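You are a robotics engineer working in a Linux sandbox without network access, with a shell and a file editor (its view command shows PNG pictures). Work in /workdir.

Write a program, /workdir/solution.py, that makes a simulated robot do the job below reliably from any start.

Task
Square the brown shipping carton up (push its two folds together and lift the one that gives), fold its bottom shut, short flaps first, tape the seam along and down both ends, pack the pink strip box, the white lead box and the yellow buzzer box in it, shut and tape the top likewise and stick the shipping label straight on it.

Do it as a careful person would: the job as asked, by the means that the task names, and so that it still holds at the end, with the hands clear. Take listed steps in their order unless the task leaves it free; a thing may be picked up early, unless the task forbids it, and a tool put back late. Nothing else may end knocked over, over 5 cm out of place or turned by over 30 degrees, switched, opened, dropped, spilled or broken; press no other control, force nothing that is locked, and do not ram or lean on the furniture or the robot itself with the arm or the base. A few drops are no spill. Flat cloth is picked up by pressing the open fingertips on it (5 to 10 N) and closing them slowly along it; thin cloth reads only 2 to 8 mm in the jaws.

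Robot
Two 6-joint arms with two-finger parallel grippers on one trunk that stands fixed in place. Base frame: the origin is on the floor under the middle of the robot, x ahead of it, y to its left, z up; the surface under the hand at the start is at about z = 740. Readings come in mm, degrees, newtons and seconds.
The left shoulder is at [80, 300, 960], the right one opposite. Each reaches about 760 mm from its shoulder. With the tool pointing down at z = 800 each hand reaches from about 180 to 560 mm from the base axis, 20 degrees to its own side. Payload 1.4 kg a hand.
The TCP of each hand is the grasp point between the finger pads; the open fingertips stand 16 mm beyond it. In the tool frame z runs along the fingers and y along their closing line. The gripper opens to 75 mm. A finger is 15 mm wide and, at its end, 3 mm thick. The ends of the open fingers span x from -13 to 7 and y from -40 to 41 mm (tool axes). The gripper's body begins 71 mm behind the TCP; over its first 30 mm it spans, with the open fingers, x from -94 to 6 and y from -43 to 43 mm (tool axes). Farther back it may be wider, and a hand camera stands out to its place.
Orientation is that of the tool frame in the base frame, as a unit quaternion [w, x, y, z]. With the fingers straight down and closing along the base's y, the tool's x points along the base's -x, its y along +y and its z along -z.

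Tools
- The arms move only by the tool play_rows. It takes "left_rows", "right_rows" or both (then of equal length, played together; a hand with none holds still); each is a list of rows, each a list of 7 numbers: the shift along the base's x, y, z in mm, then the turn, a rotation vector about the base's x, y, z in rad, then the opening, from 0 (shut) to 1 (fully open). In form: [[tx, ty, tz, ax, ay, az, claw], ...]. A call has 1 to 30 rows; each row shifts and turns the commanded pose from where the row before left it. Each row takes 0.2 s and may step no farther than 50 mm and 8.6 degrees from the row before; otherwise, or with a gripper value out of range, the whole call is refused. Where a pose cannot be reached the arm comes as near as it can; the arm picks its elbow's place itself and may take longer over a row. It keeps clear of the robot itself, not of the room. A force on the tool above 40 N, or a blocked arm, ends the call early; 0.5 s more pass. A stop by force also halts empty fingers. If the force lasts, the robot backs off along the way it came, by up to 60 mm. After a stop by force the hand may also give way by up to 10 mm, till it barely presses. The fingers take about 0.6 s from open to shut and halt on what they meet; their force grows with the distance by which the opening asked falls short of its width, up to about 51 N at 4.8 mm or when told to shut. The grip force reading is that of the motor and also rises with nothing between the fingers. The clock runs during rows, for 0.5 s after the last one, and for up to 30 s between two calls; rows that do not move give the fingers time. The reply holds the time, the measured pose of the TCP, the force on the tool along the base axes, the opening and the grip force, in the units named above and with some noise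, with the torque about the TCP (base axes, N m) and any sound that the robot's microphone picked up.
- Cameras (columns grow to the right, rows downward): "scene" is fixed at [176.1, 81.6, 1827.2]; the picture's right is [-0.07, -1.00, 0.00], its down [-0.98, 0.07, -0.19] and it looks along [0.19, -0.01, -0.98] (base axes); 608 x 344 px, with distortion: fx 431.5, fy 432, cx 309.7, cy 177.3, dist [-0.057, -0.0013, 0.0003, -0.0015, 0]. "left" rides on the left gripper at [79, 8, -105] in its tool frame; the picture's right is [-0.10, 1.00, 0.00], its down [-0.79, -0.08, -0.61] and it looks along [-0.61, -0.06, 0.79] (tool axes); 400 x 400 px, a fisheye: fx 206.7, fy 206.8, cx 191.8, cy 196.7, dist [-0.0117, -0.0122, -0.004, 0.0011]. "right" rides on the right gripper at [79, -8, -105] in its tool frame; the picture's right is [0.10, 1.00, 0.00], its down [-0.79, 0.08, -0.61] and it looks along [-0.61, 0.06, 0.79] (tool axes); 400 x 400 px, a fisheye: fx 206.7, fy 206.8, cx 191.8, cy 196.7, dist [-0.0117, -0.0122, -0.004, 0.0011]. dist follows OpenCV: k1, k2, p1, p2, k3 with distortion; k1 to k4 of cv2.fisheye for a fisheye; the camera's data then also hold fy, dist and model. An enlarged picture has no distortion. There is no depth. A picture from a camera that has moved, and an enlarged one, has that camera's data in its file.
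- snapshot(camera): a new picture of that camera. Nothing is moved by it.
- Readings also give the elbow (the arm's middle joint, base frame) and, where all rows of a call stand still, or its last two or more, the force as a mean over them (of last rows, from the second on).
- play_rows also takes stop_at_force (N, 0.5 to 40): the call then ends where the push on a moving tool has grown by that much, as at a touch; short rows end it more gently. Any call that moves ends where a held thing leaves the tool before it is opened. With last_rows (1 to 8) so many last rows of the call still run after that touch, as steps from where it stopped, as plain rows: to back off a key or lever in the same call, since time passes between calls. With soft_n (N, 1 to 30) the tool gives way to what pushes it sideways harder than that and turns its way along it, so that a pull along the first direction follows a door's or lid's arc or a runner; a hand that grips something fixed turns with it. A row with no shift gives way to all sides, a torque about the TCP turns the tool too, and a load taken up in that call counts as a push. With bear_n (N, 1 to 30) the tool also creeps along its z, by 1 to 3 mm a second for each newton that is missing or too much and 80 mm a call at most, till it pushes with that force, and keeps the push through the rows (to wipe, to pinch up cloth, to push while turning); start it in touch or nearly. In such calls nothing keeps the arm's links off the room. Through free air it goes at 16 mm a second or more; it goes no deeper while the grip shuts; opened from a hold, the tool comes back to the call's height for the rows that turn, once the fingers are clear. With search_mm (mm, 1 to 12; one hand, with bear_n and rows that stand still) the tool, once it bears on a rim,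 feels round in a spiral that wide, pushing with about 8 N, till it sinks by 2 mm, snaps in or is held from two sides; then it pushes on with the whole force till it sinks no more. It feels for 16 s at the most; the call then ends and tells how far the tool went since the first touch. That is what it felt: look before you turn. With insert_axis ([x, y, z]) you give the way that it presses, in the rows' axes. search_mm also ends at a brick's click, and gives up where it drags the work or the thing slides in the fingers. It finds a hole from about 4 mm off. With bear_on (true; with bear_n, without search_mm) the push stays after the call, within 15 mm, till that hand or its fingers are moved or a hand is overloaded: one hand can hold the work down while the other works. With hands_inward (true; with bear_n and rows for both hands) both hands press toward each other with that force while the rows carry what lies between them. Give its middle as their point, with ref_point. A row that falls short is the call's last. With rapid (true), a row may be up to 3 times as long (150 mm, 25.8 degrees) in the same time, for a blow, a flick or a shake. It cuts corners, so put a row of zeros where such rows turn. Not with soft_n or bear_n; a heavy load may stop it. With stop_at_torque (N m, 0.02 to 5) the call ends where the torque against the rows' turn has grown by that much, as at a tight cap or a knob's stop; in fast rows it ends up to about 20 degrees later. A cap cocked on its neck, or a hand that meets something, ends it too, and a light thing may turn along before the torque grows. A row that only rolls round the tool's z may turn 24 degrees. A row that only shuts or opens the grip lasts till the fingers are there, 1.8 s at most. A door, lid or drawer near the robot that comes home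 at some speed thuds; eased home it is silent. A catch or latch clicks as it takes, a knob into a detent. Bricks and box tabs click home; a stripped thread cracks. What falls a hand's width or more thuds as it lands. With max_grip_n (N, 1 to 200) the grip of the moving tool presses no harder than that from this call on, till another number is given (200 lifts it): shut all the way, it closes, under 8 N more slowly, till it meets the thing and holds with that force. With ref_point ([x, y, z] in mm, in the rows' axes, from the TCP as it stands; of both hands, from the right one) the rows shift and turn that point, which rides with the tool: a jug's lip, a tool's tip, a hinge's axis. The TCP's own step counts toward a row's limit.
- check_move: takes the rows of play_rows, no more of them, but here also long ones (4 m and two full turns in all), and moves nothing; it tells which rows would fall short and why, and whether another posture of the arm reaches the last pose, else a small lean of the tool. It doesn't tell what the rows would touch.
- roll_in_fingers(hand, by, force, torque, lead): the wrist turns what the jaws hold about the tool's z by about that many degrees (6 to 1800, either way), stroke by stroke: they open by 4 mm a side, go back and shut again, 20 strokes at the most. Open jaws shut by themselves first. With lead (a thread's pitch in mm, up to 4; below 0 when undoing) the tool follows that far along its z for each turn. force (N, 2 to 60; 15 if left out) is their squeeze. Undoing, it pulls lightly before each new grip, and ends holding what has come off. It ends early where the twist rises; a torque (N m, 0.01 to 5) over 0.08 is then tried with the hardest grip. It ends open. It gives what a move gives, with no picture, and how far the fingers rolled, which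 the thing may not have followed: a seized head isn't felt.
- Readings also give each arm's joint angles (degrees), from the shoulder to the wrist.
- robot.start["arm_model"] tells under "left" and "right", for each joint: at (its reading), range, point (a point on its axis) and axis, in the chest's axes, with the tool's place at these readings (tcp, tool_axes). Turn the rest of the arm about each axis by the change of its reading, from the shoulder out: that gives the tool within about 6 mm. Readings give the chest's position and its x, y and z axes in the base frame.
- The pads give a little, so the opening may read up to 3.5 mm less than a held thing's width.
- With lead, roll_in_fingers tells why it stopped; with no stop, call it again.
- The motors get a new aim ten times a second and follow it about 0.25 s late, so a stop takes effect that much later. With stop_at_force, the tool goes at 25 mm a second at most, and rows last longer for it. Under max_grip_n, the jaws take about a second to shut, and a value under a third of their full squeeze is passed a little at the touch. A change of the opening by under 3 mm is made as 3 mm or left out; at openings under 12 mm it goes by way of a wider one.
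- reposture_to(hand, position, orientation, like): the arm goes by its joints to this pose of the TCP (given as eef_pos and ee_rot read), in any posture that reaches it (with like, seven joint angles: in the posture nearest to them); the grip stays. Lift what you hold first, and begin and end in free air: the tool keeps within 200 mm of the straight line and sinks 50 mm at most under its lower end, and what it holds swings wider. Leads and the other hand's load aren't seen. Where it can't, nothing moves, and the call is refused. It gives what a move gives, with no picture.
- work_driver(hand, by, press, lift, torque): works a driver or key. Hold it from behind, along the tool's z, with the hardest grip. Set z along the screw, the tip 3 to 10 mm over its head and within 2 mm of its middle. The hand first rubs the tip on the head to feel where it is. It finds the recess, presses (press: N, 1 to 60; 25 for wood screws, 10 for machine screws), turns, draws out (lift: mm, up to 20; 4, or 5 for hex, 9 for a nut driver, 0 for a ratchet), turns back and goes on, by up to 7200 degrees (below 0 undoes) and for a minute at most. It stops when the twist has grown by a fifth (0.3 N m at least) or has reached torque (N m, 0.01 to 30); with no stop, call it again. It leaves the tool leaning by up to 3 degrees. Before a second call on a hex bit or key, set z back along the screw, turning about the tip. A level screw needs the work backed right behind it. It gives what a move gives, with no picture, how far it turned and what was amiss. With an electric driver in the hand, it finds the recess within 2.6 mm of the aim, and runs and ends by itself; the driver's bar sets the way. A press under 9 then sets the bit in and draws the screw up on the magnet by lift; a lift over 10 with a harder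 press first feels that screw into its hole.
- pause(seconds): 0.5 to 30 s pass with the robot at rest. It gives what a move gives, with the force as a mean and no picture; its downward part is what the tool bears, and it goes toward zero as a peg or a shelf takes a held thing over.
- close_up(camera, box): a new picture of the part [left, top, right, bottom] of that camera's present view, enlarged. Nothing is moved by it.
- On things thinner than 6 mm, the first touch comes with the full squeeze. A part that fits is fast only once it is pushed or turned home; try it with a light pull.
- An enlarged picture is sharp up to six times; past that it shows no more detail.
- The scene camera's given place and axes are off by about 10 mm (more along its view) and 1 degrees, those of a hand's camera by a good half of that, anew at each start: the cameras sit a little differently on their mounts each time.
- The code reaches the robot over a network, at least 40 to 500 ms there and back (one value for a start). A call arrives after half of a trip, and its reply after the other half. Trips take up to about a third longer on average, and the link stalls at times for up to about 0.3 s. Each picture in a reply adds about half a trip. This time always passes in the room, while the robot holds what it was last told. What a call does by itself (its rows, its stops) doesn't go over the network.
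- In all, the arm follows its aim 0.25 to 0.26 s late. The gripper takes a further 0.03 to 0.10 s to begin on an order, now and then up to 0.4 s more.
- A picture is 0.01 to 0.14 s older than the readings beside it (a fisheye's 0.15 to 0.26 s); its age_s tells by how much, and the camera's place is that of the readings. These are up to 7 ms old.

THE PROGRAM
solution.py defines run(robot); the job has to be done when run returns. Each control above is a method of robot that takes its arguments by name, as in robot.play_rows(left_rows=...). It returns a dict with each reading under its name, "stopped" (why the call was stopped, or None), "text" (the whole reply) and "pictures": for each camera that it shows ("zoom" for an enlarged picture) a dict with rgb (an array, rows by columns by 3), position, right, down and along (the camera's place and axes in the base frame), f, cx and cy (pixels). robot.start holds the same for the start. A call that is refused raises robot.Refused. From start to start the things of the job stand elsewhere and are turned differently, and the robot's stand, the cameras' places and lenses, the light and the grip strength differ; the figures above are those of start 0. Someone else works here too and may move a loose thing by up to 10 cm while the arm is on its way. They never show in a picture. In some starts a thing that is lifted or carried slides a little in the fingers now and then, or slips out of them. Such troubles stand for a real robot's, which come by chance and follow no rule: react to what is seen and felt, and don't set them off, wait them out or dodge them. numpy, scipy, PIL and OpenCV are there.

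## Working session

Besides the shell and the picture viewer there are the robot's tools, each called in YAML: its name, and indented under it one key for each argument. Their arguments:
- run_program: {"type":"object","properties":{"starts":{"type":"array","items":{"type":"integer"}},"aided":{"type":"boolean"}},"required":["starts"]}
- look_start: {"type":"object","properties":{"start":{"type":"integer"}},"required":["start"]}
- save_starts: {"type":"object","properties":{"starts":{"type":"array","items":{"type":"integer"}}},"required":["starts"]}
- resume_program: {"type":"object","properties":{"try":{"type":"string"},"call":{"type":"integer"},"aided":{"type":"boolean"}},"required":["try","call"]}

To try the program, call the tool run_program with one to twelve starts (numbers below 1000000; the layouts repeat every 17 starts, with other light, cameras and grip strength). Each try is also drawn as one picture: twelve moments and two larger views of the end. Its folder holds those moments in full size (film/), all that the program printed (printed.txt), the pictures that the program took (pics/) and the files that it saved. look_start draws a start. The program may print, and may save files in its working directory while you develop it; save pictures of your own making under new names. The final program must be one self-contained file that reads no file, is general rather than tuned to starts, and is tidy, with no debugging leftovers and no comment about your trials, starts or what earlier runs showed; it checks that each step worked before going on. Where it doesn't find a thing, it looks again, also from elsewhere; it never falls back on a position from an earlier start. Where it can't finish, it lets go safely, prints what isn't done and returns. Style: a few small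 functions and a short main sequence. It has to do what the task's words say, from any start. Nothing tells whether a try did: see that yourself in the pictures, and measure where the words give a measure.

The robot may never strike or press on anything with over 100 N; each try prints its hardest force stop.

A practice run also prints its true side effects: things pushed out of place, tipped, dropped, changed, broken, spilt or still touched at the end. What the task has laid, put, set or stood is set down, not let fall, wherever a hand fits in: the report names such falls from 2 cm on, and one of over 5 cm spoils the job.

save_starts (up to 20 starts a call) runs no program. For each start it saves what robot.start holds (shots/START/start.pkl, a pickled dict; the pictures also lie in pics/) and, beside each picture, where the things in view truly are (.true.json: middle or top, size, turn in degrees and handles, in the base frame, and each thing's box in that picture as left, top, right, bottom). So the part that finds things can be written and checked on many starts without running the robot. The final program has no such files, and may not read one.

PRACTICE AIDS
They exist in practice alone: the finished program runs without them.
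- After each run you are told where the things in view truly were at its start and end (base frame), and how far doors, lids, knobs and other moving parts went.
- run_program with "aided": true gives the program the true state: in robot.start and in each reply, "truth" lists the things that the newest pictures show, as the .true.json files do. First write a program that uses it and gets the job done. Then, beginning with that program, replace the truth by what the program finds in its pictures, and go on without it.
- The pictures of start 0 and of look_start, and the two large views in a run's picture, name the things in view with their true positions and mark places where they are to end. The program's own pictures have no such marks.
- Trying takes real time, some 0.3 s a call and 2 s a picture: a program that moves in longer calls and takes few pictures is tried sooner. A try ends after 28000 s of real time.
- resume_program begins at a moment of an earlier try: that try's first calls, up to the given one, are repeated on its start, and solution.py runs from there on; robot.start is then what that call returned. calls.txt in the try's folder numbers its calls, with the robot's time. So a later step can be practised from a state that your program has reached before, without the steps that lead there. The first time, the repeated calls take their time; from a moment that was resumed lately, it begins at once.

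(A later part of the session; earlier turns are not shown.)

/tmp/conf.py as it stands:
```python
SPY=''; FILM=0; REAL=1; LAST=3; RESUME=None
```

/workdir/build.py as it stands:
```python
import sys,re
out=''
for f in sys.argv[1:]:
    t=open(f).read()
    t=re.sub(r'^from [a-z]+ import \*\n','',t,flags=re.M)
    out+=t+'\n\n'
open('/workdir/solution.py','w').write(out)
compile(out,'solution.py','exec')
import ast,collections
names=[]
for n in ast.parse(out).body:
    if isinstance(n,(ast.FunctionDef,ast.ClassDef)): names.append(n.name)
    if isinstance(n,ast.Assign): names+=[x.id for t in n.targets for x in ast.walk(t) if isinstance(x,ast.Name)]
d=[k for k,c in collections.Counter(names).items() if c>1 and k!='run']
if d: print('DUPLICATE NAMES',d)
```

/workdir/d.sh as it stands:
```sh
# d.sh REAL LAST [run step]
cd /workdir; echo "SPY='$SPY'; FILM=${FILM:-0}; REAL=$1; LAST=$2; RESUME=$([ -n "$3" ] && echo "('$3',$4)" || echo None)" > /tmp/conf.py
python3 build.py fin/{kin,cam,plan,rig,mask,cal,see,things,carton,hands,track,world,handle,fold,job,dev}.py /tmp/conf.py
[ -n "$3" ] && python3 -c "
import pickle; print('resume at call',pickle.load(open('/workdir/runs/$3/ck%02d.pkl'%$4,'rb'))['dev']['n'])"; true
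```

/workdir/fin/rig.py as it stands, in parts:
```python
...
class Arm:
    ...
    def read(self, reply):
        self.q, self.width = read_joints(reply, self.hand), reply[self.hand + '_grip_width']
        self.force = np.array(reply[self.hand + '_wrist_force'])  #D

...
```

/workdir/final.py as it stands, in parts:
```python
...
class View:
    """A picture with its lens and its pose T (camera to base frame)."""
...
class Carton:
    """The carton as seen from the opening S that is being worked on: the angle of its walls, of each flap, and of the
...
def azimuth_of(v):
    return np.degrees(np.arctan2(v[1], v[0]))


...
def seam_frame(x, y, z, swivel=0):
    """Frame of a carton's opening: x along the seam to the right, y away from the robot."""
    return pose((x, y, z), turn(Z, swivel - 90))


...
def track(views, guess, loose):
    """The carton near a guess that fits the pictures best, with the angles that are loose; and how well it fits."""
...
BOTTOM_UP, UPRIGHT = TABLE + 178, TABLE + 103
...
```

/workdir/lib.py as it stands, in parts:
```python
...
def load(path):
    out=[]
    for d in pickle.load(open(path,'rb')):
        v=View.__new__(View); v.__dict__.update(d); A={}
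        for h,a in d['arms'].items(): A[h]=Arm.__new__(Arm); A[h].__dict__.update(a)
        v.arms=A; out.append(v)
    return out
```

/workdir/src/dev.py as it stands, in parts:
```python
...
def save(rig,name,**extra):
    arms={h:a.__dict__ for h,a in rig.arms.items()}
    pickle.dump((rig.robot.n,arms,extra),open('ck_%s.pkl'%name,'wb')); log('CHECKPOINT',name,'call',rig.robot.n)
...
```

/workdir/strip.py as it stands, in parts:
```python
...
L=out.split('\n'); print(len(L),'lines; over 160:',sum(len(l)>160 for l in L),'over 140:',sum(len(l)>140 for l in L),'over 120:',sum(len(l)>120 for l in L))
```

```bash
cd /workdir; bash d.sh 1 99; cat ev.sh; python3 - <<'E'
from PIL import Image
ims=[Image.open('/workdir/runs/141_start%d/film.png'%s).crop((0,200,1280,600)) for s in (1000,1002)]
o=Image.new('RGB',(1280,800)); o.paste(ims[0],(0,0)); o.paste(ims[1],(0,400)); o.save('/workdir/pics/m.png')
E
```

```text
# ev.sh RUN [starts]: events
r=$1; shift; for d in $([ $# -gt 0 ] && for s in "$@"; do echo runs/${r}_start$s; done || ls -d runs/${r}_start*); do echo "#### $d"; grep -n "MISHAP\|FAILED\|CRASH\|DONE\|STOP\|ANCHOR\|UNREACH\|TIGHT\|bare\|label at\|^==" $d/log.txt | sed 's/np\.\(float\|int\)64//g; s/array//g; s/stopped in //; s/; the commanded pose is now the measured one//; s/ (the readings are from after the stop)//' | awk -F: '/:== /{split($2,a," "); st=a[2]; next} /bare \[\(0\), \(0\), \(0\)/{next} {k=$0; sub(/^[0-9]+:/,"",k); k=substr(k,1,14); if(k!=p)print "[" st "] " substr($0,1,130); p=k}' | head -${N:-14}; done
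```

View /workdir/pics/m.png

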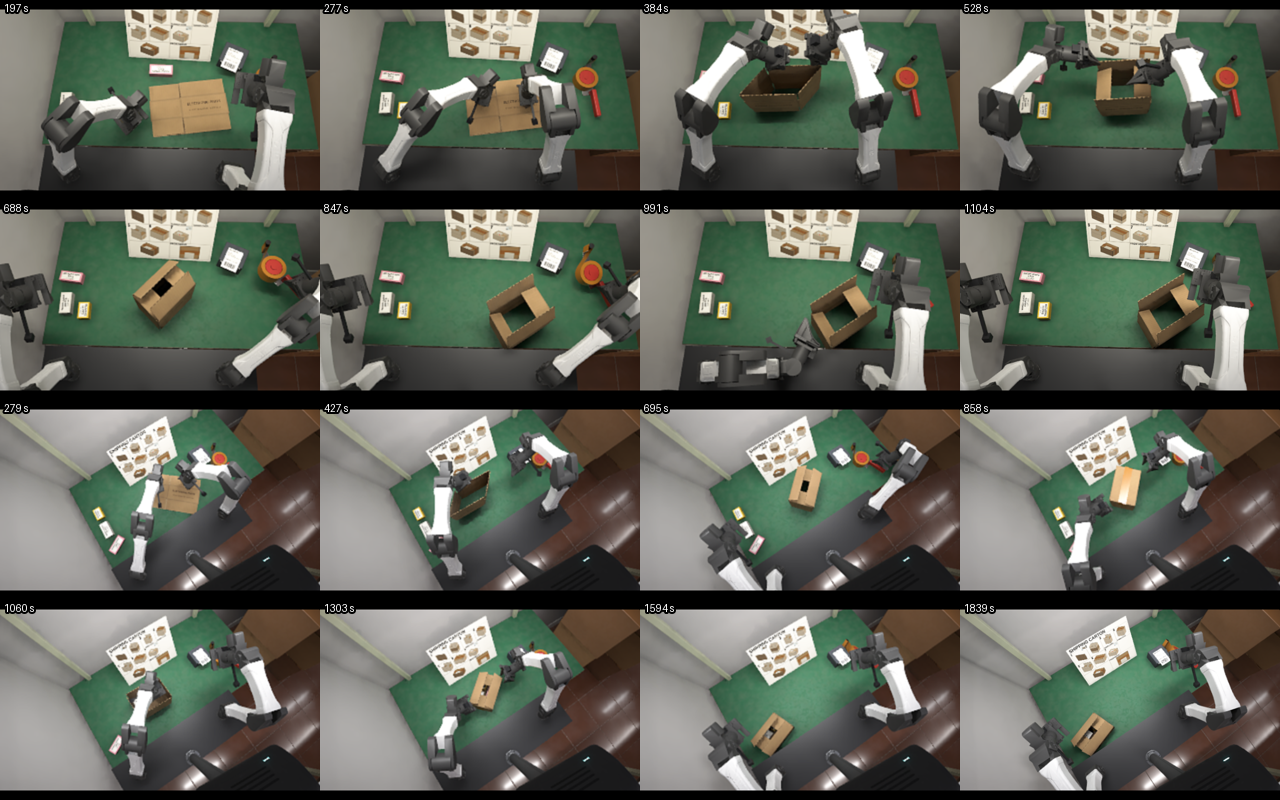

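run_program:
  starts: [1000,1001,1002]
  aided: true

```text
start 1000: the program ran to its end; ended at 1629 s after 1072 calls; force stops 0; side effects: none; picture: runs/142_start1000/film.png
truly, at the start (base frame, mm): brown shipping carton middle [365.0, -102.0, 742.0], turned -83.0 degrees; pink strip box middle [557.0, -39.0, 758.0], turned 89.0 degrees; brown shipping carton inside top [320.0, -107.0, 818.0], turned -83.0 degrees; white lead box middle [389.0, 237.0, 759.0], turned 34.0 degrees; yellow buzzer box middle [328.0, 114.0, 757.0], turned 42.0 degrees; shipping label middle [594.0, -382.0, 815.0], turned -115.0 degrees; brown shipping carton back bottom flap middle [295.0, -261.0, 751.0], turned to 0.0 degrees (shut 90.0, open 0.0); brown shipping carton back wall middle [383.0, -251.0, 751.0], turned to 178.0 degrees (shut 90.0, open 0.0); brown shipping carton front bottom flap middle [276.0, -113.0, 742.0], turned to 0.0 degrees (shut 90.0, open 0.0); brown shipping carton back top flap middle [471.0, -240.0, 751.0], turned to 0.0 degrees (shut 90.0, open 0.0); brown shipping carton left wall middle [360.0, -67.0, 748.0], turned to 2.0 degrees (shut 90.0, open 0.0); brown shipping carton left bottom flap middle [276.0, -77.0, 748.0], turned to 0.0 degrees (shut 90.0, open 0.0); brown shipping carton left top flap middle [445.0, -57.0, 748.0], turned to 0.0 degrees (shut 90.0, open 0.0); brown shipping carton front top flap middle [453.0, -91.0, 742.0], turned to 0.0 degrees (shut 90.0, open 0.0); label feeder middle [617.0, -393.0, 777.0], turned -115.0 degrees; red tape gun middle [479.0, -562.0, 769.0], turned 4.0 degrees
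truly, at the end (base frame, mm): brown shipping carton middle [483.0, 44.0, 792.0], turned -82.0 degrees; shipping label middle [373.0, 30.0, 845.0], turned 7.0 degrees; brown shipping carton left top flap middle [399.0, 103.0, 839.0], turned to 89.7 degrees (shut 90.0, open 0.0); brown shipping carton left wall middle [392.0, 141.0, 792.0], turned to 87.4 degrees (shut 90.0, open 0.0); brown shipping carton right top flap middle [416.0, -43.0, 839.0], turned to 89.7 degrees (shut 90.0, open 0.0); brown shipping carton right wall middle [423.0, -81.0, 792.0], turned to 87.4 degrees (shut 90.0, open 0.0); red tape gun middle [477.0, -566.0, 769.0], turned 3.0 degrees; label feeder middle [617.0, -393.0, 777.0], turned -115.0 degrees; brown shipping carton back top flap middle [370.0, 21.0, 843.0], turned to 90.0 degrees (shut 90.0, open 0.0); brown shipping carton front top flap middle [445.0, 39.0, 843.0], turned to 90.0 degrees (shut 90.0, open 0.0); brown shipping carton back wall middle [332.0, 16.0, 792.0], turned to 92.6 degrees (shut 90.0, open 0.0)
truly, parts that move: brown shipping carton back bottom flap turns from 90 (shut) to 0 (open) degrees: 0 at the start, -6.4 to 90.3 on the way, 90 at the end; brown shipping carton back wall turns from 90 (shut) to 0 (open) degrees: 178 at the start, 60.9 to 178 on the way, 92.6 at the end; brown shipping carton front bottom flap turns from 90 (shut) to 0 (open) degrees: 0 at the start, -1.6 to 90.3 on the way, 90 at the end; brown shipping carton back top flap turns from 90 (shut) to 0 (open) degrees: 0 at the start, -2.4 to 90.3 on the way, 90 at the end; brown shipping carton left wall turns from 90 (shut) to 0 (open) degrees: 2 at the start, 2 to 119.1 on the way, 87.4 at the end; brown shipping carton left bottom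 flap turns from 90 (shut) to 0 (open) degrees: 0 at the start, 0 to 112.2 on the way, 89.7 at the end; brown shipping carton left top flap turns from 90 (shut) to 0 (open) degrees: 0 at the start, -1.5 to 126 on the way, 89.7 at the end; brown shipping carton front top flap turns from 90 (shut) to 0 (open) degrees: 0 at the start, -6.5 to 90.3 on the way, 90 at the end

start 1001: the program ran to its end; ended at 1379 s after 1141 calls; force stops 0; side effects: none; picture: runs/142_start1001/film.png
truly, at the start (base frame, mm): pink strip box middle [366.0, 252.0, 758.0], turned 144.0 degrees; brown shipping carton inside top [311.0, 31.0, 818.0], turned -122.0 degrees; white lead box middle [220.0, 367.0, 759.0], turned -120.0 degrees; yellow buzzer box middle [423.0, 382.0, 757.0], turned 95.0 degrees; shipping label middle [460.0, -293.0, 815.0], turned -90.0 degrees; brown shipping carton back bottom flap middle [195.0, -73.0, 751.0], turned to 0.0 degrees (shut 90.0, open 0.0); brown shipping carton back wall middle [271.0, -120.0, 751.0], turned to 178.0 degrees (shut 90.0, open 0.0); brown shipping carton front bottom flap middle [273.0, 54.0, 742.0], turned to 0.0 degrees (shut 90.0, open 0.0); brown shipping carton left bottom flap middle [295.0, 82.0, 748.0], turned to 0.0 degrees (shut 90.0, open 0.0); brown shipping carton left wall middle [367.0, 38.0, 748.0], turned to 2.0 degrees (shut 90.0, open 0.0); brown shipping carton back top flap middle [346.0, -166.0, 751.0], turned to 0.0 degrees (shut 90.0, open 0.0); brown shipping carton front top flap middle [425.0, -39.0, 742.0], turned to 0.0 degrees (shut 90.0, open 0.0); brown shipping carton left top flap middle [440.0, -7.0, 748.0], turned to 0.0 degrees (shut 90.0, open 0.0); label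 feeder middle [486.0, -293.0, 777.0], turned -90.0 degrees; leaflet middle [694.0, -5.0, 873.0], turned -87.0 degrees
truly, at the end (base frame, mm): brown shipping carton middle [482.0, 12.0, 792.0], turned -92.0 degrees; shipping label middle [373.0, 11.0, 845.0], turned -2.0 degrees; red tape gun middle [347.0, -435.0, 769.0], turned -2.0 degrees; label feeder middle [486.0, -293.0, 777.0], turned -90.0 degrees; brown shipping carton left top flap middle [410.0, 86.0, 839.0], turned to 89.8 degrees (shut 90.0, open 0.0); brown shipping carton left wall middle [410.0, 124.0, 792.0], turned to 87.4 degrees (shut 90.0, open 0.0); brown shipping carton right top flap middle [401.0, -62.0, 839.0], turned to 89.8 degrees (shut 90.0, open 0.0); brown shipping carton right wall middle [401.0, -100.0, 792.0], turned to 87.4 degrees (shut 90.0, open 0.0); brown shipping carton back top flap middle [367.0, 10.0, 843.0], turned to 90.1 degrees (shut 90.0, open 0.0); brown shipping carton front top flap middle [444.0, 14.0, 843.0], turned to 90.1 degrees (shut 90.0, open 0.0); brown shipping carton back wall middle [329.0, 12.0, 792.0], turned to 92.6 degrees (shut 90.0, open 0.0)
truly, parts that move: brown shipping carton back bottom flap turns from 90 (shut) to 0 (open) degrees: 0 at the start, -12.1 to 90.3 on the way, 90 at the end; brown shipping carton back wall turns from 90 (shut) to 0 (open) degrees: 178 at the start, 60.3 to 178 on the way, 92.6 at the end; brown shipping carton front bottom flap turns from 90 (shut) to 0 (open) degrees: 0 at the start, -5.1 to 90.3 on the way, 90 at the end; brown shipping carton left bottom flap turns from 90 (shut) to 0 (open) degrees: 0 at the start, 0 to 107.7 on the way, 89.7 at the end; brown shipping carton left wall turns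 from 90 (shut) to 0 (open) degrees: 2 at the start, 2 to 119.7 on the way, 87.4 at the end; brown shipping carton back top flap turns from 90 (shut) to 0 (open) degrees: 0 at the start, -2.3 to 90.3 on the way, 90.1 at the end; brown shipping carton front top flap turns from 90 (shut) to 0 (open) degrees: 0 at the start, -7.2 to 90.3 on the way, 90.1 at the end; brown shipping carton left top flap turns from 90 (shut) to 0 (open) degrees: 0 at the start, -0.1 to 123.8 on the way, 89.8 at the end

start 1002: the program ran to its end; ended at 1641 s after 1123 calls; force stops 0; side effects: none; picture: runs/142_start1002/film.png
truly, at the start (base frame, mm): pink strip box middle [240.0, 113.0, 758.0], turned -9.0 degrees; brown shipping carton inside top [403.0, -188.0, 818.0], turned -177.0 degrees; white lead box middle [399.0, 237.0, 759.0], turned 1.0 degrees; yellow buzzer box middle [512.0, 153.0, 757.0], turned 44.0 degrees; shipping label middle [455.0, -450.0, 815.0], turned -90.0 degrees; brown shipping carton back wall middle [255.0, -240.0, 751.0], turned to 178.0 degrees (shut 90.0, open 0.0); brown shipping carton back top flap middle [259.0, -328.0, 751.0], turned to 0.0 degrees (shut 90.0, open 0.0); brown shipping carton back bottom flap middle [251.0, -151.0, 751.0], turned to 0.0 degrees (shut 90.0, open 0.0); brown shipping carton left wall middle [440.0, -231.0, 748.0], turned to 2.0 degrees (shut 90.0, open 0.0); brown shipping carton front top flap middle [409.0, -322.0, 742.0], turned to 0.0 degrees (shut 90.0, open 0.0); brown shipping carton front bottom flap middle [401.0, -144.0, 742.0], turned to 0.0 degrees (shut 90.0, open 0.0); brown shipping carton left top flap middle [444.0, -316.0, 748.0], turned to 0.0 degrees (shut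 90.0, open 0.0); brown shipping carton left bottom flap middle [436.0, -147.0, 748.0], turned to 0.0 degrees (shut 90.0, open 0.0); label feeder middle [481.0, -450.0, 777.0], turned -90.0 degrees; red tape gun middle [344.0, -576.0, 769.0], turned 10.0 degrees; leaflet middle [669.0, -130.0, 873.0], turned -90.0 degrees
truly, at the end (base frame, mm): brown shipping carton middle [489.0, 1.0, 792.0], turned -88.0 degrees; shipping label middle [388.0, -6.0, 845.0], turned 0.0 degrees; label feeder middle [480.0, -450.0, 777.0], turned -90.0 degrees; brown shipping carton left top flap middle [411.0, 68.0, 839.0], turned to 89.7 degrees (shut 90.0, open 0.0); red tape gun middle [345.0, -575.0, 769.0], turned 10.0 degrees; brown shipping carton left wall middle [408.0, 107.0, 792.0], turned to 87.4 degrees (shut 90.0, open 0.0); brown shipping carton right top flap middle [414.0, -79.0, 839.0], turned to 89.7 degrees (shut 90.0, open 0.0); brown shipping carton right wall middle [417.0, -117.0, 792.0], turned to 87.4 degrees (shut 90.0, open 0.0); brown shipping carton back top flap middle [374.0, -10.0, 843.0], turned to 89.9 degrees (shut 90.0, open 0.0); brown shipping carton front top flap middle [451.0, 0.0, 843.0], turned to 90.0 degrees (shut 90.0, open 0.0); brown shipping carton back wall middle [336.0, -12.0, 792.0], turned to 92.6 degrees (shut 90.0, open 0.0)
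truly, parts that move: brown shipping carton back wall turns from 90 (shut) to 0 (open) degrees: 178 at the start, 61 to 178 on the way, 92.6 at the end; brown shipping carton back top flap turns from 90 (shut) to 0 (open) degrees: 0 at the start, -1.5 to 90.3 on the way, 89.9 at the end; brown shipping carton back bottom flap turns from 90 (shut) to 0 (open) degrees: 0 at the start, -6.9 to 90.3 on the way, 90 at the end; brown shipping carton left wall turns from 90 (shut) to 0 (open) degrees: 2 at the start, 2 to 119 on the way, 87.4 at the end; brown shipping carton front top flap turns from 90 (shut) to 0 (open) degrees: 0 at the start, -6.9 to 90.3 on the way, 90 at the end; brown shipping carton front bottom flap turns from 90 (shut) to 0 (open) degrees: 0 at the start, -0.9 to 90.3 on the way, 90 at the end; brown shipping carton left top flap turns from 90 (shut) to 0 (open) degrees: 0 at the start, -1.5 to 127.5 on the way, 89.7 at the end; brown shipping carton left bottom flap turns from 90 (shut) to 0 (open) degrees: 0 at the start, 0 to 120.8 on the way, 89.7 at the end
```

```bash
cd /workdir; N=8 bash ev.sh 142; cat runs/141_start1001/pics/652_left.json | head -c 700; echo; for s in 1001; do ls runs/141_start$s/pics/*.png | xargs -n1 basename | tail -75 | tr '\n' ' '; done; echo; awk '$2>470 && $2<690 {printf "%s:%s:%s ", $1,$2,substr($4,1,2)}' runs/141_start1001/calls.txt
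```

```text
#### runs/142_start1000
[5] 165:UNREACHABLE left [419.8 155.3 935.7] (([  0.9,  40.6,  82.6,  84.8, -75.6,  93.2]), (3.1836338311671994))
[11] 310:    label at (([ -4.7, -33.7]), (178.4841677723617))
[12] 312:DONE t1629
#### runs/142_start1001
[1] 59:UNREACHABLE left [212.5 102.8 904.7] (([-87. , -27.2, 175.3, -26. ,  45.8,  47.7]), (-0.32920361879712345))
[3] 90:MISHAP the short flaps do not go down call 348 
[11] 310:STOP row 4 (right hand): the held thing left the tool [] []
[11] 334:    label at (([  1.8, -31. ]), (178.39043821947442))
[12] 336:DONE t1379
#### runs/142_start1002
[5] 167:UNREACHABLE right [ 419.8 -155.3  935.7] (([ -0.9,  40.6,  82.6,  84.8,  75.6, -93.2]), (3.1836338311672705))
[11] 312:    label at (([ -1.3, -25. ]), (177.79100915894506))
[12] 314:DONE t1641
{"position": [195.7, 332.9, 1106.7], "right": [-0.1273, 0.9876, 0.0927], "down": [0.3966, -0.0349, 0.9173], "along": [0.9091, 0.1536, -0.3872], "f": 206.7, "cx": 191.8, "cy": 196.7, "fy": 206.8, "dist": [-0.0117, -0.0122, -0.004, 0.0011], "model": "fisheye", "age_s": 0.189}
385_left.png 386_right.png 390_zoom.png 392_left.png 393_right.png 405_zoom.png 407_left.png 408_right.png 429_zoom.png 431_left.png 432_right.png 439_zoom.png 441_left.png 442_right.png 449_zoom.png 452_left.png 453_right.png 463_zoom.png 465_left.png 466_right.png 469_zoom.png 471_right.png 490_zoom.png 492_right.png 495_zoom.png 497_right.png 512_zoom.png 514_left.png 517_zoom.png 520_right.png 574_zoom.png 576_right.png 577_zoom.png 581_zoom.png 583_left.png 584_right.png 585_zoom.png 586_left.png 587_right.png 597_zoom.png 599_right.png 600_zoom.png 601_right.png 602_zoom.png 603_right.png 604_zoom.png 605_left.png 606_zoom.png 607_left.png 608_zoom.png 609_left.png 618_zoom.png 620_right.png 621_zoom.png 622_right.png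 623_zoom.png 624_right.png 625_zoom.png 626_left.png 627_zoom.png 628_left.png 629_zoom.png 630_left.png 640_zoom.png 642_right.png 643_zoom.png 644_right.png 645_zoom.png 646_right.png 647_zoom.png 648_left.png 649_zoom.png 650_left.png 651_zoom.png 652_left.png 
402:470.1:sn 403:473.2:pl 404:480.1:pl 405:482.1:pl 406:482.9:pl 407:483.7:pl 408:484.6:pl 409:484.7:cl 410:485.8:pa 411:485.9:sn 412:486.0:sn 413:487.2:pl 414:488.2:pl 415:489.0:pl 416:489.8:pl 417:491.6:pl 418:494.6:pl 419:495.4:pl 420:496.2:pl 421:498.0:pl 422:498.1:cl 423:499.2:pa 424:499.3:sn 425:499.4:sn 426:503.3:pl 427:506.8:pl 428:506.9:cl 429:508.1:pa 430:508.1:sn 431:510.0:pl 432:510.8:pl 433:512.0:pl 434:512.9:pl 435:513.6:pl 436:514.4:pl 437:515.6:pl 438:516.6:pl 439:518.7:pl 440:519.5:pl 441:520.6:pl 442:521.4:pl 443:522.2:pl 444:523.6:pl 445:524.4:pl 446:525.4:pl 447:526.8:pl 448:526.9:cl 449:528.0:pa 450:528.1:sn 451:534.3:pl 452:535.1:pl 453:535.2:cl 454:536.3:pa 455:536.4:sn 456:538.3:pl 457:539.1:pl 458:540.3:pl 459:541.3:pl 460:542.1:pl 461:542.9:pl 462:544.1:pl 463:545.1:pl 464:546.7:pl 465:549.7:pl 466:550.5:pl 467:551.3:pl 468:552.1:pl 469:552.2:cl 470:553.4:pa 471:553.5:sn 472:555.9:pl 473:557.2:pl 474:557.3:cl 475:564.3:pl 476:565.4:pa 477:565.5:sn 478:566.7:pl 479:567.5:pl 480:568.3:pl 481:569.5:pl 482:570.9:pl 483:572.4:pl 484:573.4:pl 485:575.0:pl 486:576.5:pl 487:577.7:pl 488:578.5:pl 489:579.5:pl 490:581.1:pl 491:582.7:pl 492:584.5:pl 493:586.6:pl 494:587.4:pl 495:590.4:pl 496:593.1:pl 497:596.3:pl 498:599.4:pl 499:601.1:pl 500:602.3:pl 501:603.9:pl 502:605.9:pl 503:608.5:pl 504:610.3:pl 505:611.1:pl 506:611.9:pl 507:612.7:pl 508:613.5:pl 509:614.5:pl 510:615.9:pl 511:617.4:pl 512:620.8:pl 513:622.4:pl 514:623.6:pl 515:625.0:pl 516:627.9:pl 517:630.1:pl 518:636.9:pl 519:637.9:pl 520:638.7:re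 521:639.7:pl 522:640.7:pl 523:641.5:pl 524:642.9:pl 525:643.7:pl 526:644.9:pl 527:646.3:pl 528:646.4:cl 529:647.6:pa 530:647.7:sn 531:648.0:cl 532:651.1:pl 533:657.9:pl 534:660.3:pl 535:660.4:cl 536:661.5:pa 537:661.6:sn 538:661.7:sn 539:661.9:cl 540:662.0:sn 541:662.1:sn 542:665.6:pl 543:666.5:pl 544:668.0:pl 545:670.3:pl 546:671.1:pl 547:671.9:pl 548:673.5:pl 549:677.5:pl 550:677.6:cl 551:678.7:pa 552:678.8:sn 553:680.6:cl 554:680.7:sn 555:681.1:cl 556:681.2:sn 557:681.6:cl 558:681.7:sn 559:682.1:cl 560:682.2:sn 561:682.6:cl 562:682.8:sn 563:684.6:pl 564:685.4:pl 565:687.0:pl 566:688.2:pl 567:689.0:pl 568:689.8:pl 
```

```bash
cd /workdir; cat > mp.py <<'E'
import sys,glob,os
from PIL import Image,ImageDraw
d='/workdir/runs/%s/pics/'%sys.argv[1]; H=int(os.environ.get('H',300)); ims=[]
for n in sys.argv[2:]:
    f=glob.glob(d+'%03d_*.png'%int(n))[0]; im=Image.open(f).convert('RGB'); im=im.resize((im.width*H//im.height,H)); ImageDraw.Draw(im).text((3,3),os.path.basename(f),fill=(255,255,0)); ims.append(im)
W=1500; x=y=0; pos=[]
for im in ims:
    if x+im.width>W: x=0;y+=H
    pos.append((x,y)); x+=im.width
o=Image.new('RGB',(W,y+H))
for im,p in zip(ims,pos): o.paste(im,p)
o.save('/workdir/pics/m.png')
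E
python3 mp.py 141_start1001 495 497 512 514 517 520 574 576 581
```

```text
(no output)
```

View /workdir/pics/m.png

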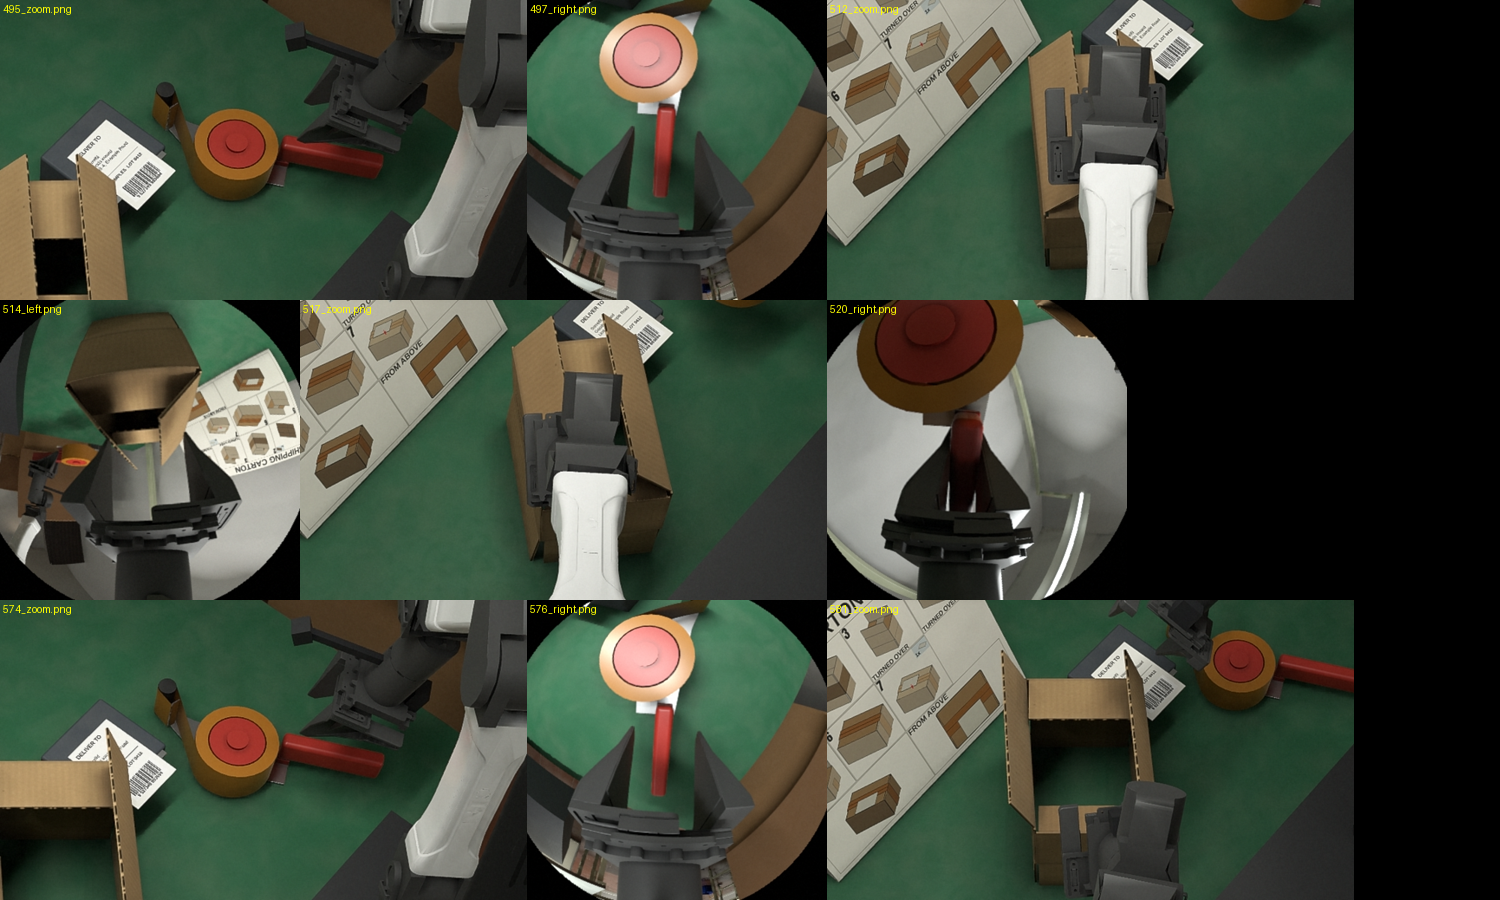

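```bash
cd /workdir; for d in runs/139_start* runs/140_start* runs/142_start*; do echo "$d: $(grep -B1 '^== [49] \|^DONE' $d/log.txt | grep '#' | sed 's/.*tip [0-9]* \(w=.*\) fit\(.*\)/\1 \2/; s/\[[^]]*\]//' | cut -c1-70 | tr '\n' '|')"; done; for s in 1000 1002; do echo; ls runs/141_start$s/pics/*.png | xargs -n1 basename | sed 's/.png//; s/_zoom/z/; s/_left/l/; s/_right/r/; s/_scene/s/' | sort -n | awk -v s=$s '{n=$1+0} (s==1000 && n>540 && n<760) || (s==1002 && n>940 && n<1120) {printf "%s ",$1}'; done
```

```text
runs/139_start147: w=88 n=46 f=44 l=89 r=89  0.37 | off  0.2  tip 0|w=93 n=47 f=43 l=89 r=89  0.40 | off  -0.1  tip 0|
runs/139_start149: w=88 n=45 f=45 l=89 r=89  0.36 | off  0.4  tip 0|w=93 n=47 f=44 l=89 r=89  0.40 | off  -0.6  tip 0|
runs/139_start150: w=86 n=46 f=45 l=89 r=89  0.42 | off  0.8  tip 0|w=92 n=47 f=45 l=89 r=89  0.40 | off  0.2  tip 0|
runs/139_start151:    #38 t524 white  1 err [-0.5 -0.6] -0.5 ['l']|
runs/139_start152: w=88 n=48 f=46 l=89 r=89  0.43 | off  0.4  tip 0|w=92 n=42 f=43 l=89 r=89  0.38 | off  -0.2  tip 0|
runs/139_start153: w=87 n=47 f=39 l=89 r=89  0.34 | off  0.7  tip 0|w=92 n=48 f=44 l=89 r=89  0.39 | off  0.2  tip 0|
runs/140_start134: w=88 n=41 f=44 l=89 r=89  0.36 | off  -0.1  tip 0|
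runs/140_start143: w=87 n=48 f=48 l=89 r=89  0.42 | off  0.3  tip 0|
runs/140_start145: w=87 n=52 f=50 l=89 r=89  0.28 | off  -1.6 n+5 tip 0|
runs/140_start147: w=88 n=44 f=47 l=89 r=89  0.38 | off  0.3  tip 0|
runs/140_start150: w=87 n=40 f=43 l=89 r=89  0.36 | off  0.9  tip 0|
runs/140_start151: w=86 n=45 f=47 l=89 r=89  0.41 | off  0.1  tip 0|
runs/142_start1000: w=88 n=41 f=43 l=89 r=89  0.43 | off  -0.1  tip 0|w=93 n=50 f=47 l=89 r=89  0.43 | off  -0.5  tip 0|
runs/142_start1001: w=86 n=46 f=47 l=89 r=89  0.41 | off  0.1  tip 0|w=93 n=48 f=46 l=89 r=89  0.43 | off  -0.0  tip 0|
runs/142_start1002: w=88 n=48 f=45 l=89 r=89  0.40 | off  0.3  tip 0|w=92 n=49 f=45 l=89 r=89  0.40 | off  -0.3  tip 0|

625z 627r 629z 631r 632z 633r 634z 635r 636z 637l 638z 639l 640z 641l 651z 653r 654z 655r 656z 657r 658z 659l 660z 661l 662z 663l 672z 674r 675z 676r 677z 678r 679z 680l 681z 682l 683z 684l 744z 746r 
946z 948l 949r 959z 961l 962r 967z 969l 970r 981z 983l 984r 991z 993r 1007z 1009l 1012z 1015r 1066z 1068r 1069z 1078z 1080r 1082z 1084r 1087s 1090l 1093l 1096l 1099l 1103r 1106r 1109r 1112r 
```

```bash
cd /workdir; ls runs/141_start1000/pics/*.png | xargs -n1 basename | sed 's/.png//; s/_zoom/z/; s/_left/l/; s/_right/r/; s/_scene/s/' | sort -n | awk '{n=$1+0} (n>420 && n<630) {printf "%s ",$1}'; H=280 python3 mp.py 141_start1002 981 1007 1009 1012 1015 1066 1068 1069 1078 1087
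```

```text
426z 428l 429r 436z 438l 439r 445z 447l 448r 459z 461l 462r 466z 468r 487z 489r 494z 496r 509z 511l 514z 517r 625z 627r 629z 
```

View /workdir/pics/m.png

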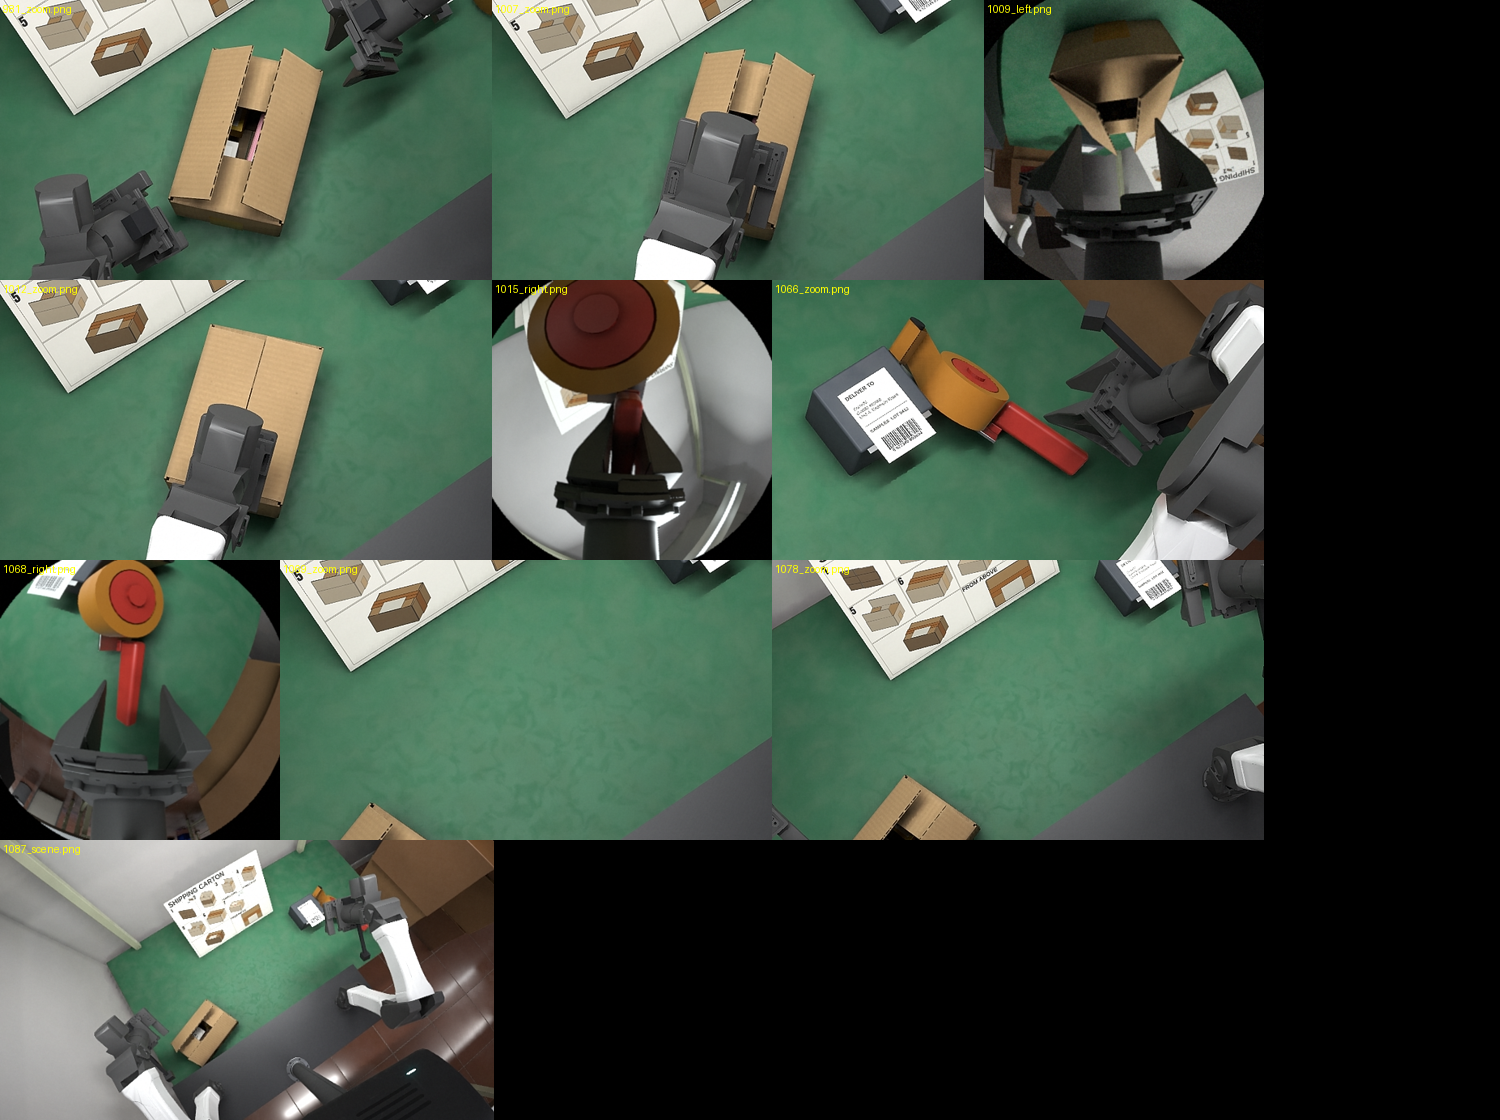

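```bash
cd /workdir; H=280 python3 mp.py 141_start1000 459 509 511 514 517 625 627 629; awk '$1>455 && $1<590 {printf "%s:%s:%s ", $1,$2,substr($4,1,2)}' runs/141_start1000/calls.txt
```

```text
456:688.2:pl 457:691.5:pl 458:692.5:pl 459:693.7:pl 460:694.8:pl 461:695.1:cl 462:696.6:pa 463:697.0:sn 464:699.8:pl 465:701.4:pl 466:701.7:cl 467:708.4:pl 468:709.7:pa 469:710.1:sn 470:711.6:pl 471:712.6:pl 472:714.1:pl 473:715.7:pl 474:717.4:pl 475:718.8:pl 476:720.5:pl 477:722.1:pl 478:723.6:pl 479:724.7:pl 480:726.0:pl 481:727.9:pl 482:729.7:pl 483:731.8:pl 484:733.9:pl 485:735.1:pl 486:738.5:pl 487:741.3:pl 488:744.9:pl 489:748.2:pl 490:750.1:pl 491:751.6:pl 492:753.6:pl 493:755.8:pl 494:758.5:pl 495:759.5:pl 496:760.6:pl 497:761.6:pl 498:762.7:pl 499:763.8:pl 500:764.9:pl 501:766.0:pl 502:767.0:pl 503:768.1:pl 504:769.2:pl 505:770.2:pl 506:771.3:pl 507:772.4:pl 508:773.5:pl 509:774.5:pl 510:775.6:pl 511:776.8:pl 512:777.8:pl 513:778.9:pl 514:779.9:pl 515:781.0:pl 516:782.1:pl 517:783.1:pl 518:784.2:pl 519:785.2:pl 520:786.3:pl 521:787.3:pl 522:788.4:pl 523:789.4:pl 524:790.5:pl 525:791.5:pl 526:792.6:pl 527:793.6:pl 528:794.8:pl 529:795.8:pl 530:796.9:pl 531:797.9:pl 532:799.0:pl 533:800.1:pl 534:801.1:pl 535:802.1:pl 536:803.2:pl 537:804.3:pl 538:805.4:pl 539:806.5:pl 540:807.5:pl 541:808.6:pl 542:809.6:pl 543:810.7:pl 544:811.7:pl 545:812.8:pl 546:813.9:pl 547:814.9:pl 548:816.0:pl 549:817.0:pl 550:818.1:pl 551:819.2:pl 552:820.3:pl 553:821.3:pl 554:822.5:pl 555:824.0:pl 556:825.2:pl 557:826.9:pl 558:830.2:pl 559:831.2:pl 560:832.7:pl 561:834.3:pl 562:841.5:pl 563:847.5:pl 564:848.6:re 565:849.8:pl 566:850.8:pl 567:851.9:pl 568:853.0:pl 569:854.6:pl 570:855.9:pl 571:857.1:pl 572:858.8:pl 573:859.2:cl 574:860.7:pa 575:861.0:sn 576:866.0:pl 577:866.3:cl 578:867.9:pa 579:868.2:sn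 580:876.9:cl 581:877.4:sn 582:878.1:cl 583:878.6:sn 584:879.3:cl 585:879.9:sn 586:880.6:cl 587:881.1:sn 588:881.9:cl 589:882.4:sn 
```

View /workdir/pics/m.png

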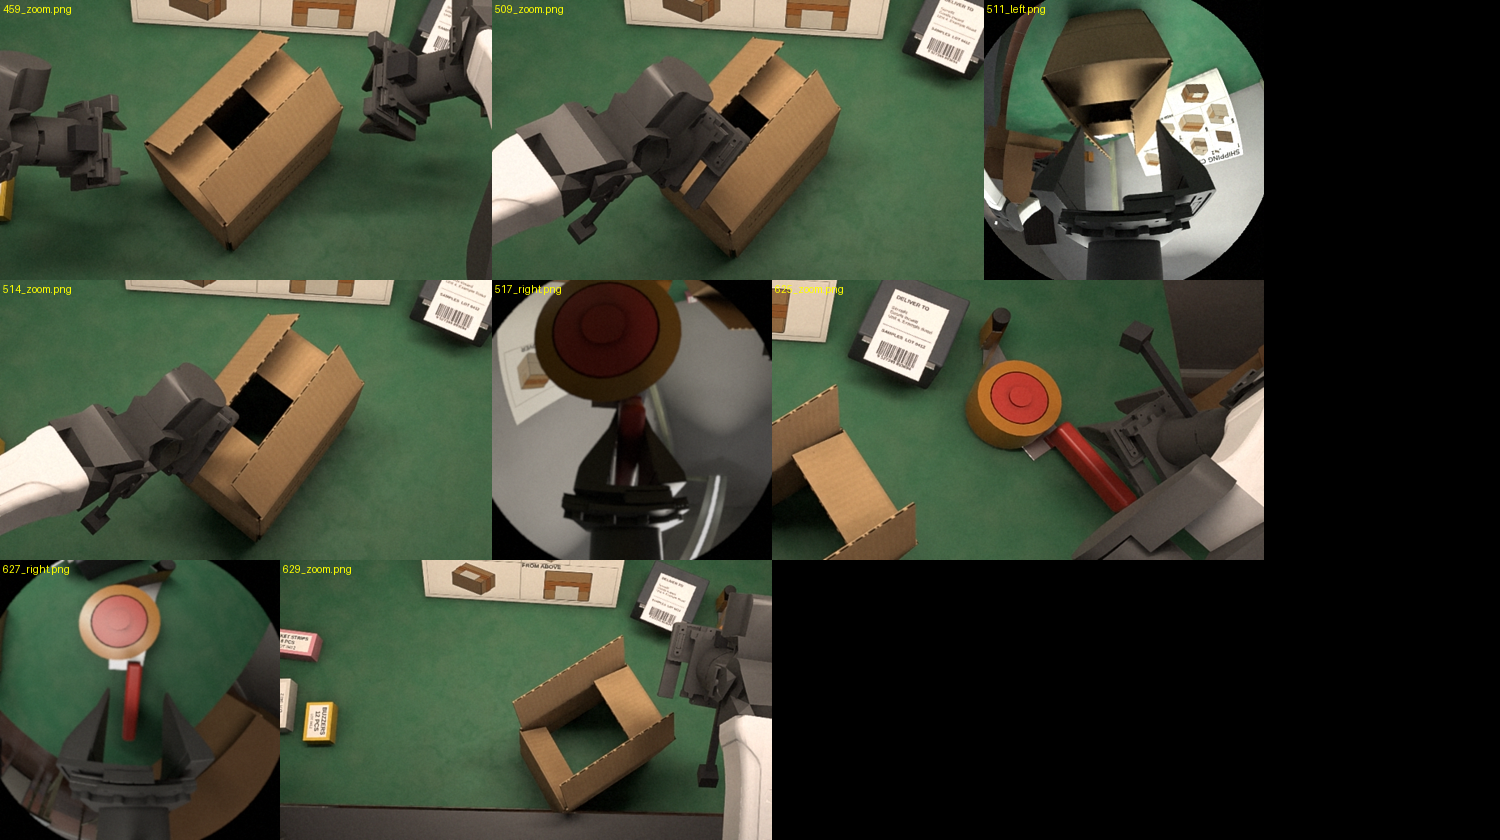

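```bash
cd /workdir; cat L.py | head -30; cat > fz.py <<'E'
import os,sys,json,glob
os.environ['MODS']='kin cam plan rig mask cal see things carton hands track world handle fold job'; exec(open('/workdir/L.py').read())
from PIL import Image
def raw(run,n):
    f=glob.glob('/workdir/runs/%s/pics/%03d_*.png'%(run,n))[0]; p=json.load(open(f[:-3]+'json')); p['rgb']=np.array(Image.open(f).convert('RGB'))
    v=View(p); v.camera='scene'; v.arms={}; return v
if __name__=='__main__':
  for run,ns,g in (('141_start1000',(445,459,509,514),(390,-80,45)),('141_start1001',(449,463,469,512,517),(390,-80,45))):
    for n in ns:
        v=raw(run,n); best=None
        for sw in (0,45):
            c,fit=track([v],Carton(seam_frame(g[0],g[1],BOTTOM_UP,sw),near=46,far=46,left=89,right=89),('near','far','left','right','walls'))
            if best is None or fit>best[1]: best=(c,fit)
        c,fit=best; print(run,n,c.S[:3,3].round(),round(azimuth_of(c.S[:3,1])),{k:round(a) for k,a in c.angles.items()},round(fit,2))
E
python3 fz.py; H=280 python3 mp.py 141_start1000 426 436 438 439 445 447 448
```

```text
import sys,pickle,glob,json,os,time,re,types
def log(*a): print(*a)
for _f in os.environ.get('MODS','kin cam plan rig mask cal see things carton hands').split():
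    if os.path.exists('/workdir/fin/%s.py'%_f): exec(compile(re.sub(r'^from [a-z]+ import \*$','',open('/workdir/fin/%s.py'%_f).read(),flags=re.M),'/workdir/fin/%s.py'%_f,'exec'))
np.set_printoptions(precision=2,suppress=True,linewidth=200)
_l=open('/workdir/lib.py').read(); exec(_l[_l.index('def lastrun'):_l.index('HP=')]); exec(_l[_l.index('def load'):])
def layout(n):
    T={}
    for f in glob.glob('/workdir/shots/%d/pics/*.true.json'%(n%17)):
        for t in json.load(open(f))['things']: T[t['name']]=t
    return T
def things(V): return {t['name']:t for v in V for t in v.truth or []}
def fake_rig(V):
    r=Rig.__new__(Rig); r.arms={h:copy.copy(a) for h,a in V[0].arms.items()}; r.scene_shift=np.eye(4); r.blocks={}
    r.robot=types.SimpleNamespace(start={'pictures':{'scene':{'position':next(v for v in V if v.camera=='scene').given[:3,3]}}}); return r
def calviews(d):
    V=load(d+'/cal.pkl'); Ts,P,errs,sh=pickle.load(open(d+'/fit.pkl','rb')); rig=fake_rig(V); rig.scene_shift=sh
    for v in V:
        for h,a in v.arms.items(): a.offset,a.mount=errs[h]
        rig.correct(v)
    G=pose(R=turn(Z,(errs['left'][0][0]+errs['right'][0][0])/2))
    return V,P,G
CAL=sorted(glob.glob('/workdir/runs/09[89]_*')+['/workdir/runs/097_start%d'%n for n in (1,5,8)],key=lambda d:int(d.split('start')[1]))
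def look(run,n):
    s=pickle.load(open(glob.glob('/workdir/runs/%s*/looks/%03d_*'%(run,n))[0],'rb')); V=[]
    for d in s['views']:
        v=View.__new__(View); v.__dict__.update(d); v.arms={}
        for h,a in d['arms'].items(): v.arms[h]=Arm.__new__(Arm); v.arms[h].__dict__.update(a)
        V.append(v)
    s['views']=V; return s
141_start1000 445 [450. -81. 918.] 7 {'walls': 88, 'other': 0, 'near': 36, 'far': 43, 'left': 94, 'right': 102} 0.44
141_start1000 459 [402. -77. 918.] 49 {'walls': 87, 'other': 0, 'near': 38, 'far': 41, 'left': 91, 'right': 85} 0.44
141_start1000 509 [395. -84. 918.] 53 {'walls': 86, 'other': 0, 'near': 38, 'far': 96, 'left': 80, 'right': 82} -0.07
141_start1000 514 [ 378. -108.  918.] 56 {'walls': 87, 'other': 0, 'near': 38, 'far': 37, 'left': 99, 'right': 85} 0.04
141_start1001 449 [455. -59. 918.] 3 {'walls': 88, 'other': 0, 'near': 38, 'far': 42, 'left': 90, 'right': 83} 0.29
141_start1001 463 [402. -73. 918.] 46 {'walls': 86, 'other': 0, 'near': 37, 'far': 42, 'left': 88, 'right': 84} 0.21
141_start1001 469 [402. -74. 918.] 46 {'walls': 87, 'other': 0, 'near': 38, 'far': 42, 'left': 89, 'right': 87} 0.35
141_start1001 512 [396. -77. 918.] 48 {'walls': 87, 'other': 0, 'near': 36, 'far': 41, 'left': 101, 'right': 92} 0.05
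141_start1001 517 [ 386. -206.  918.] 52 {'walls': -2, 'other': 0, 'near': 36, 'far': 13, 'left': -11, 'right': 82} -0.01
```

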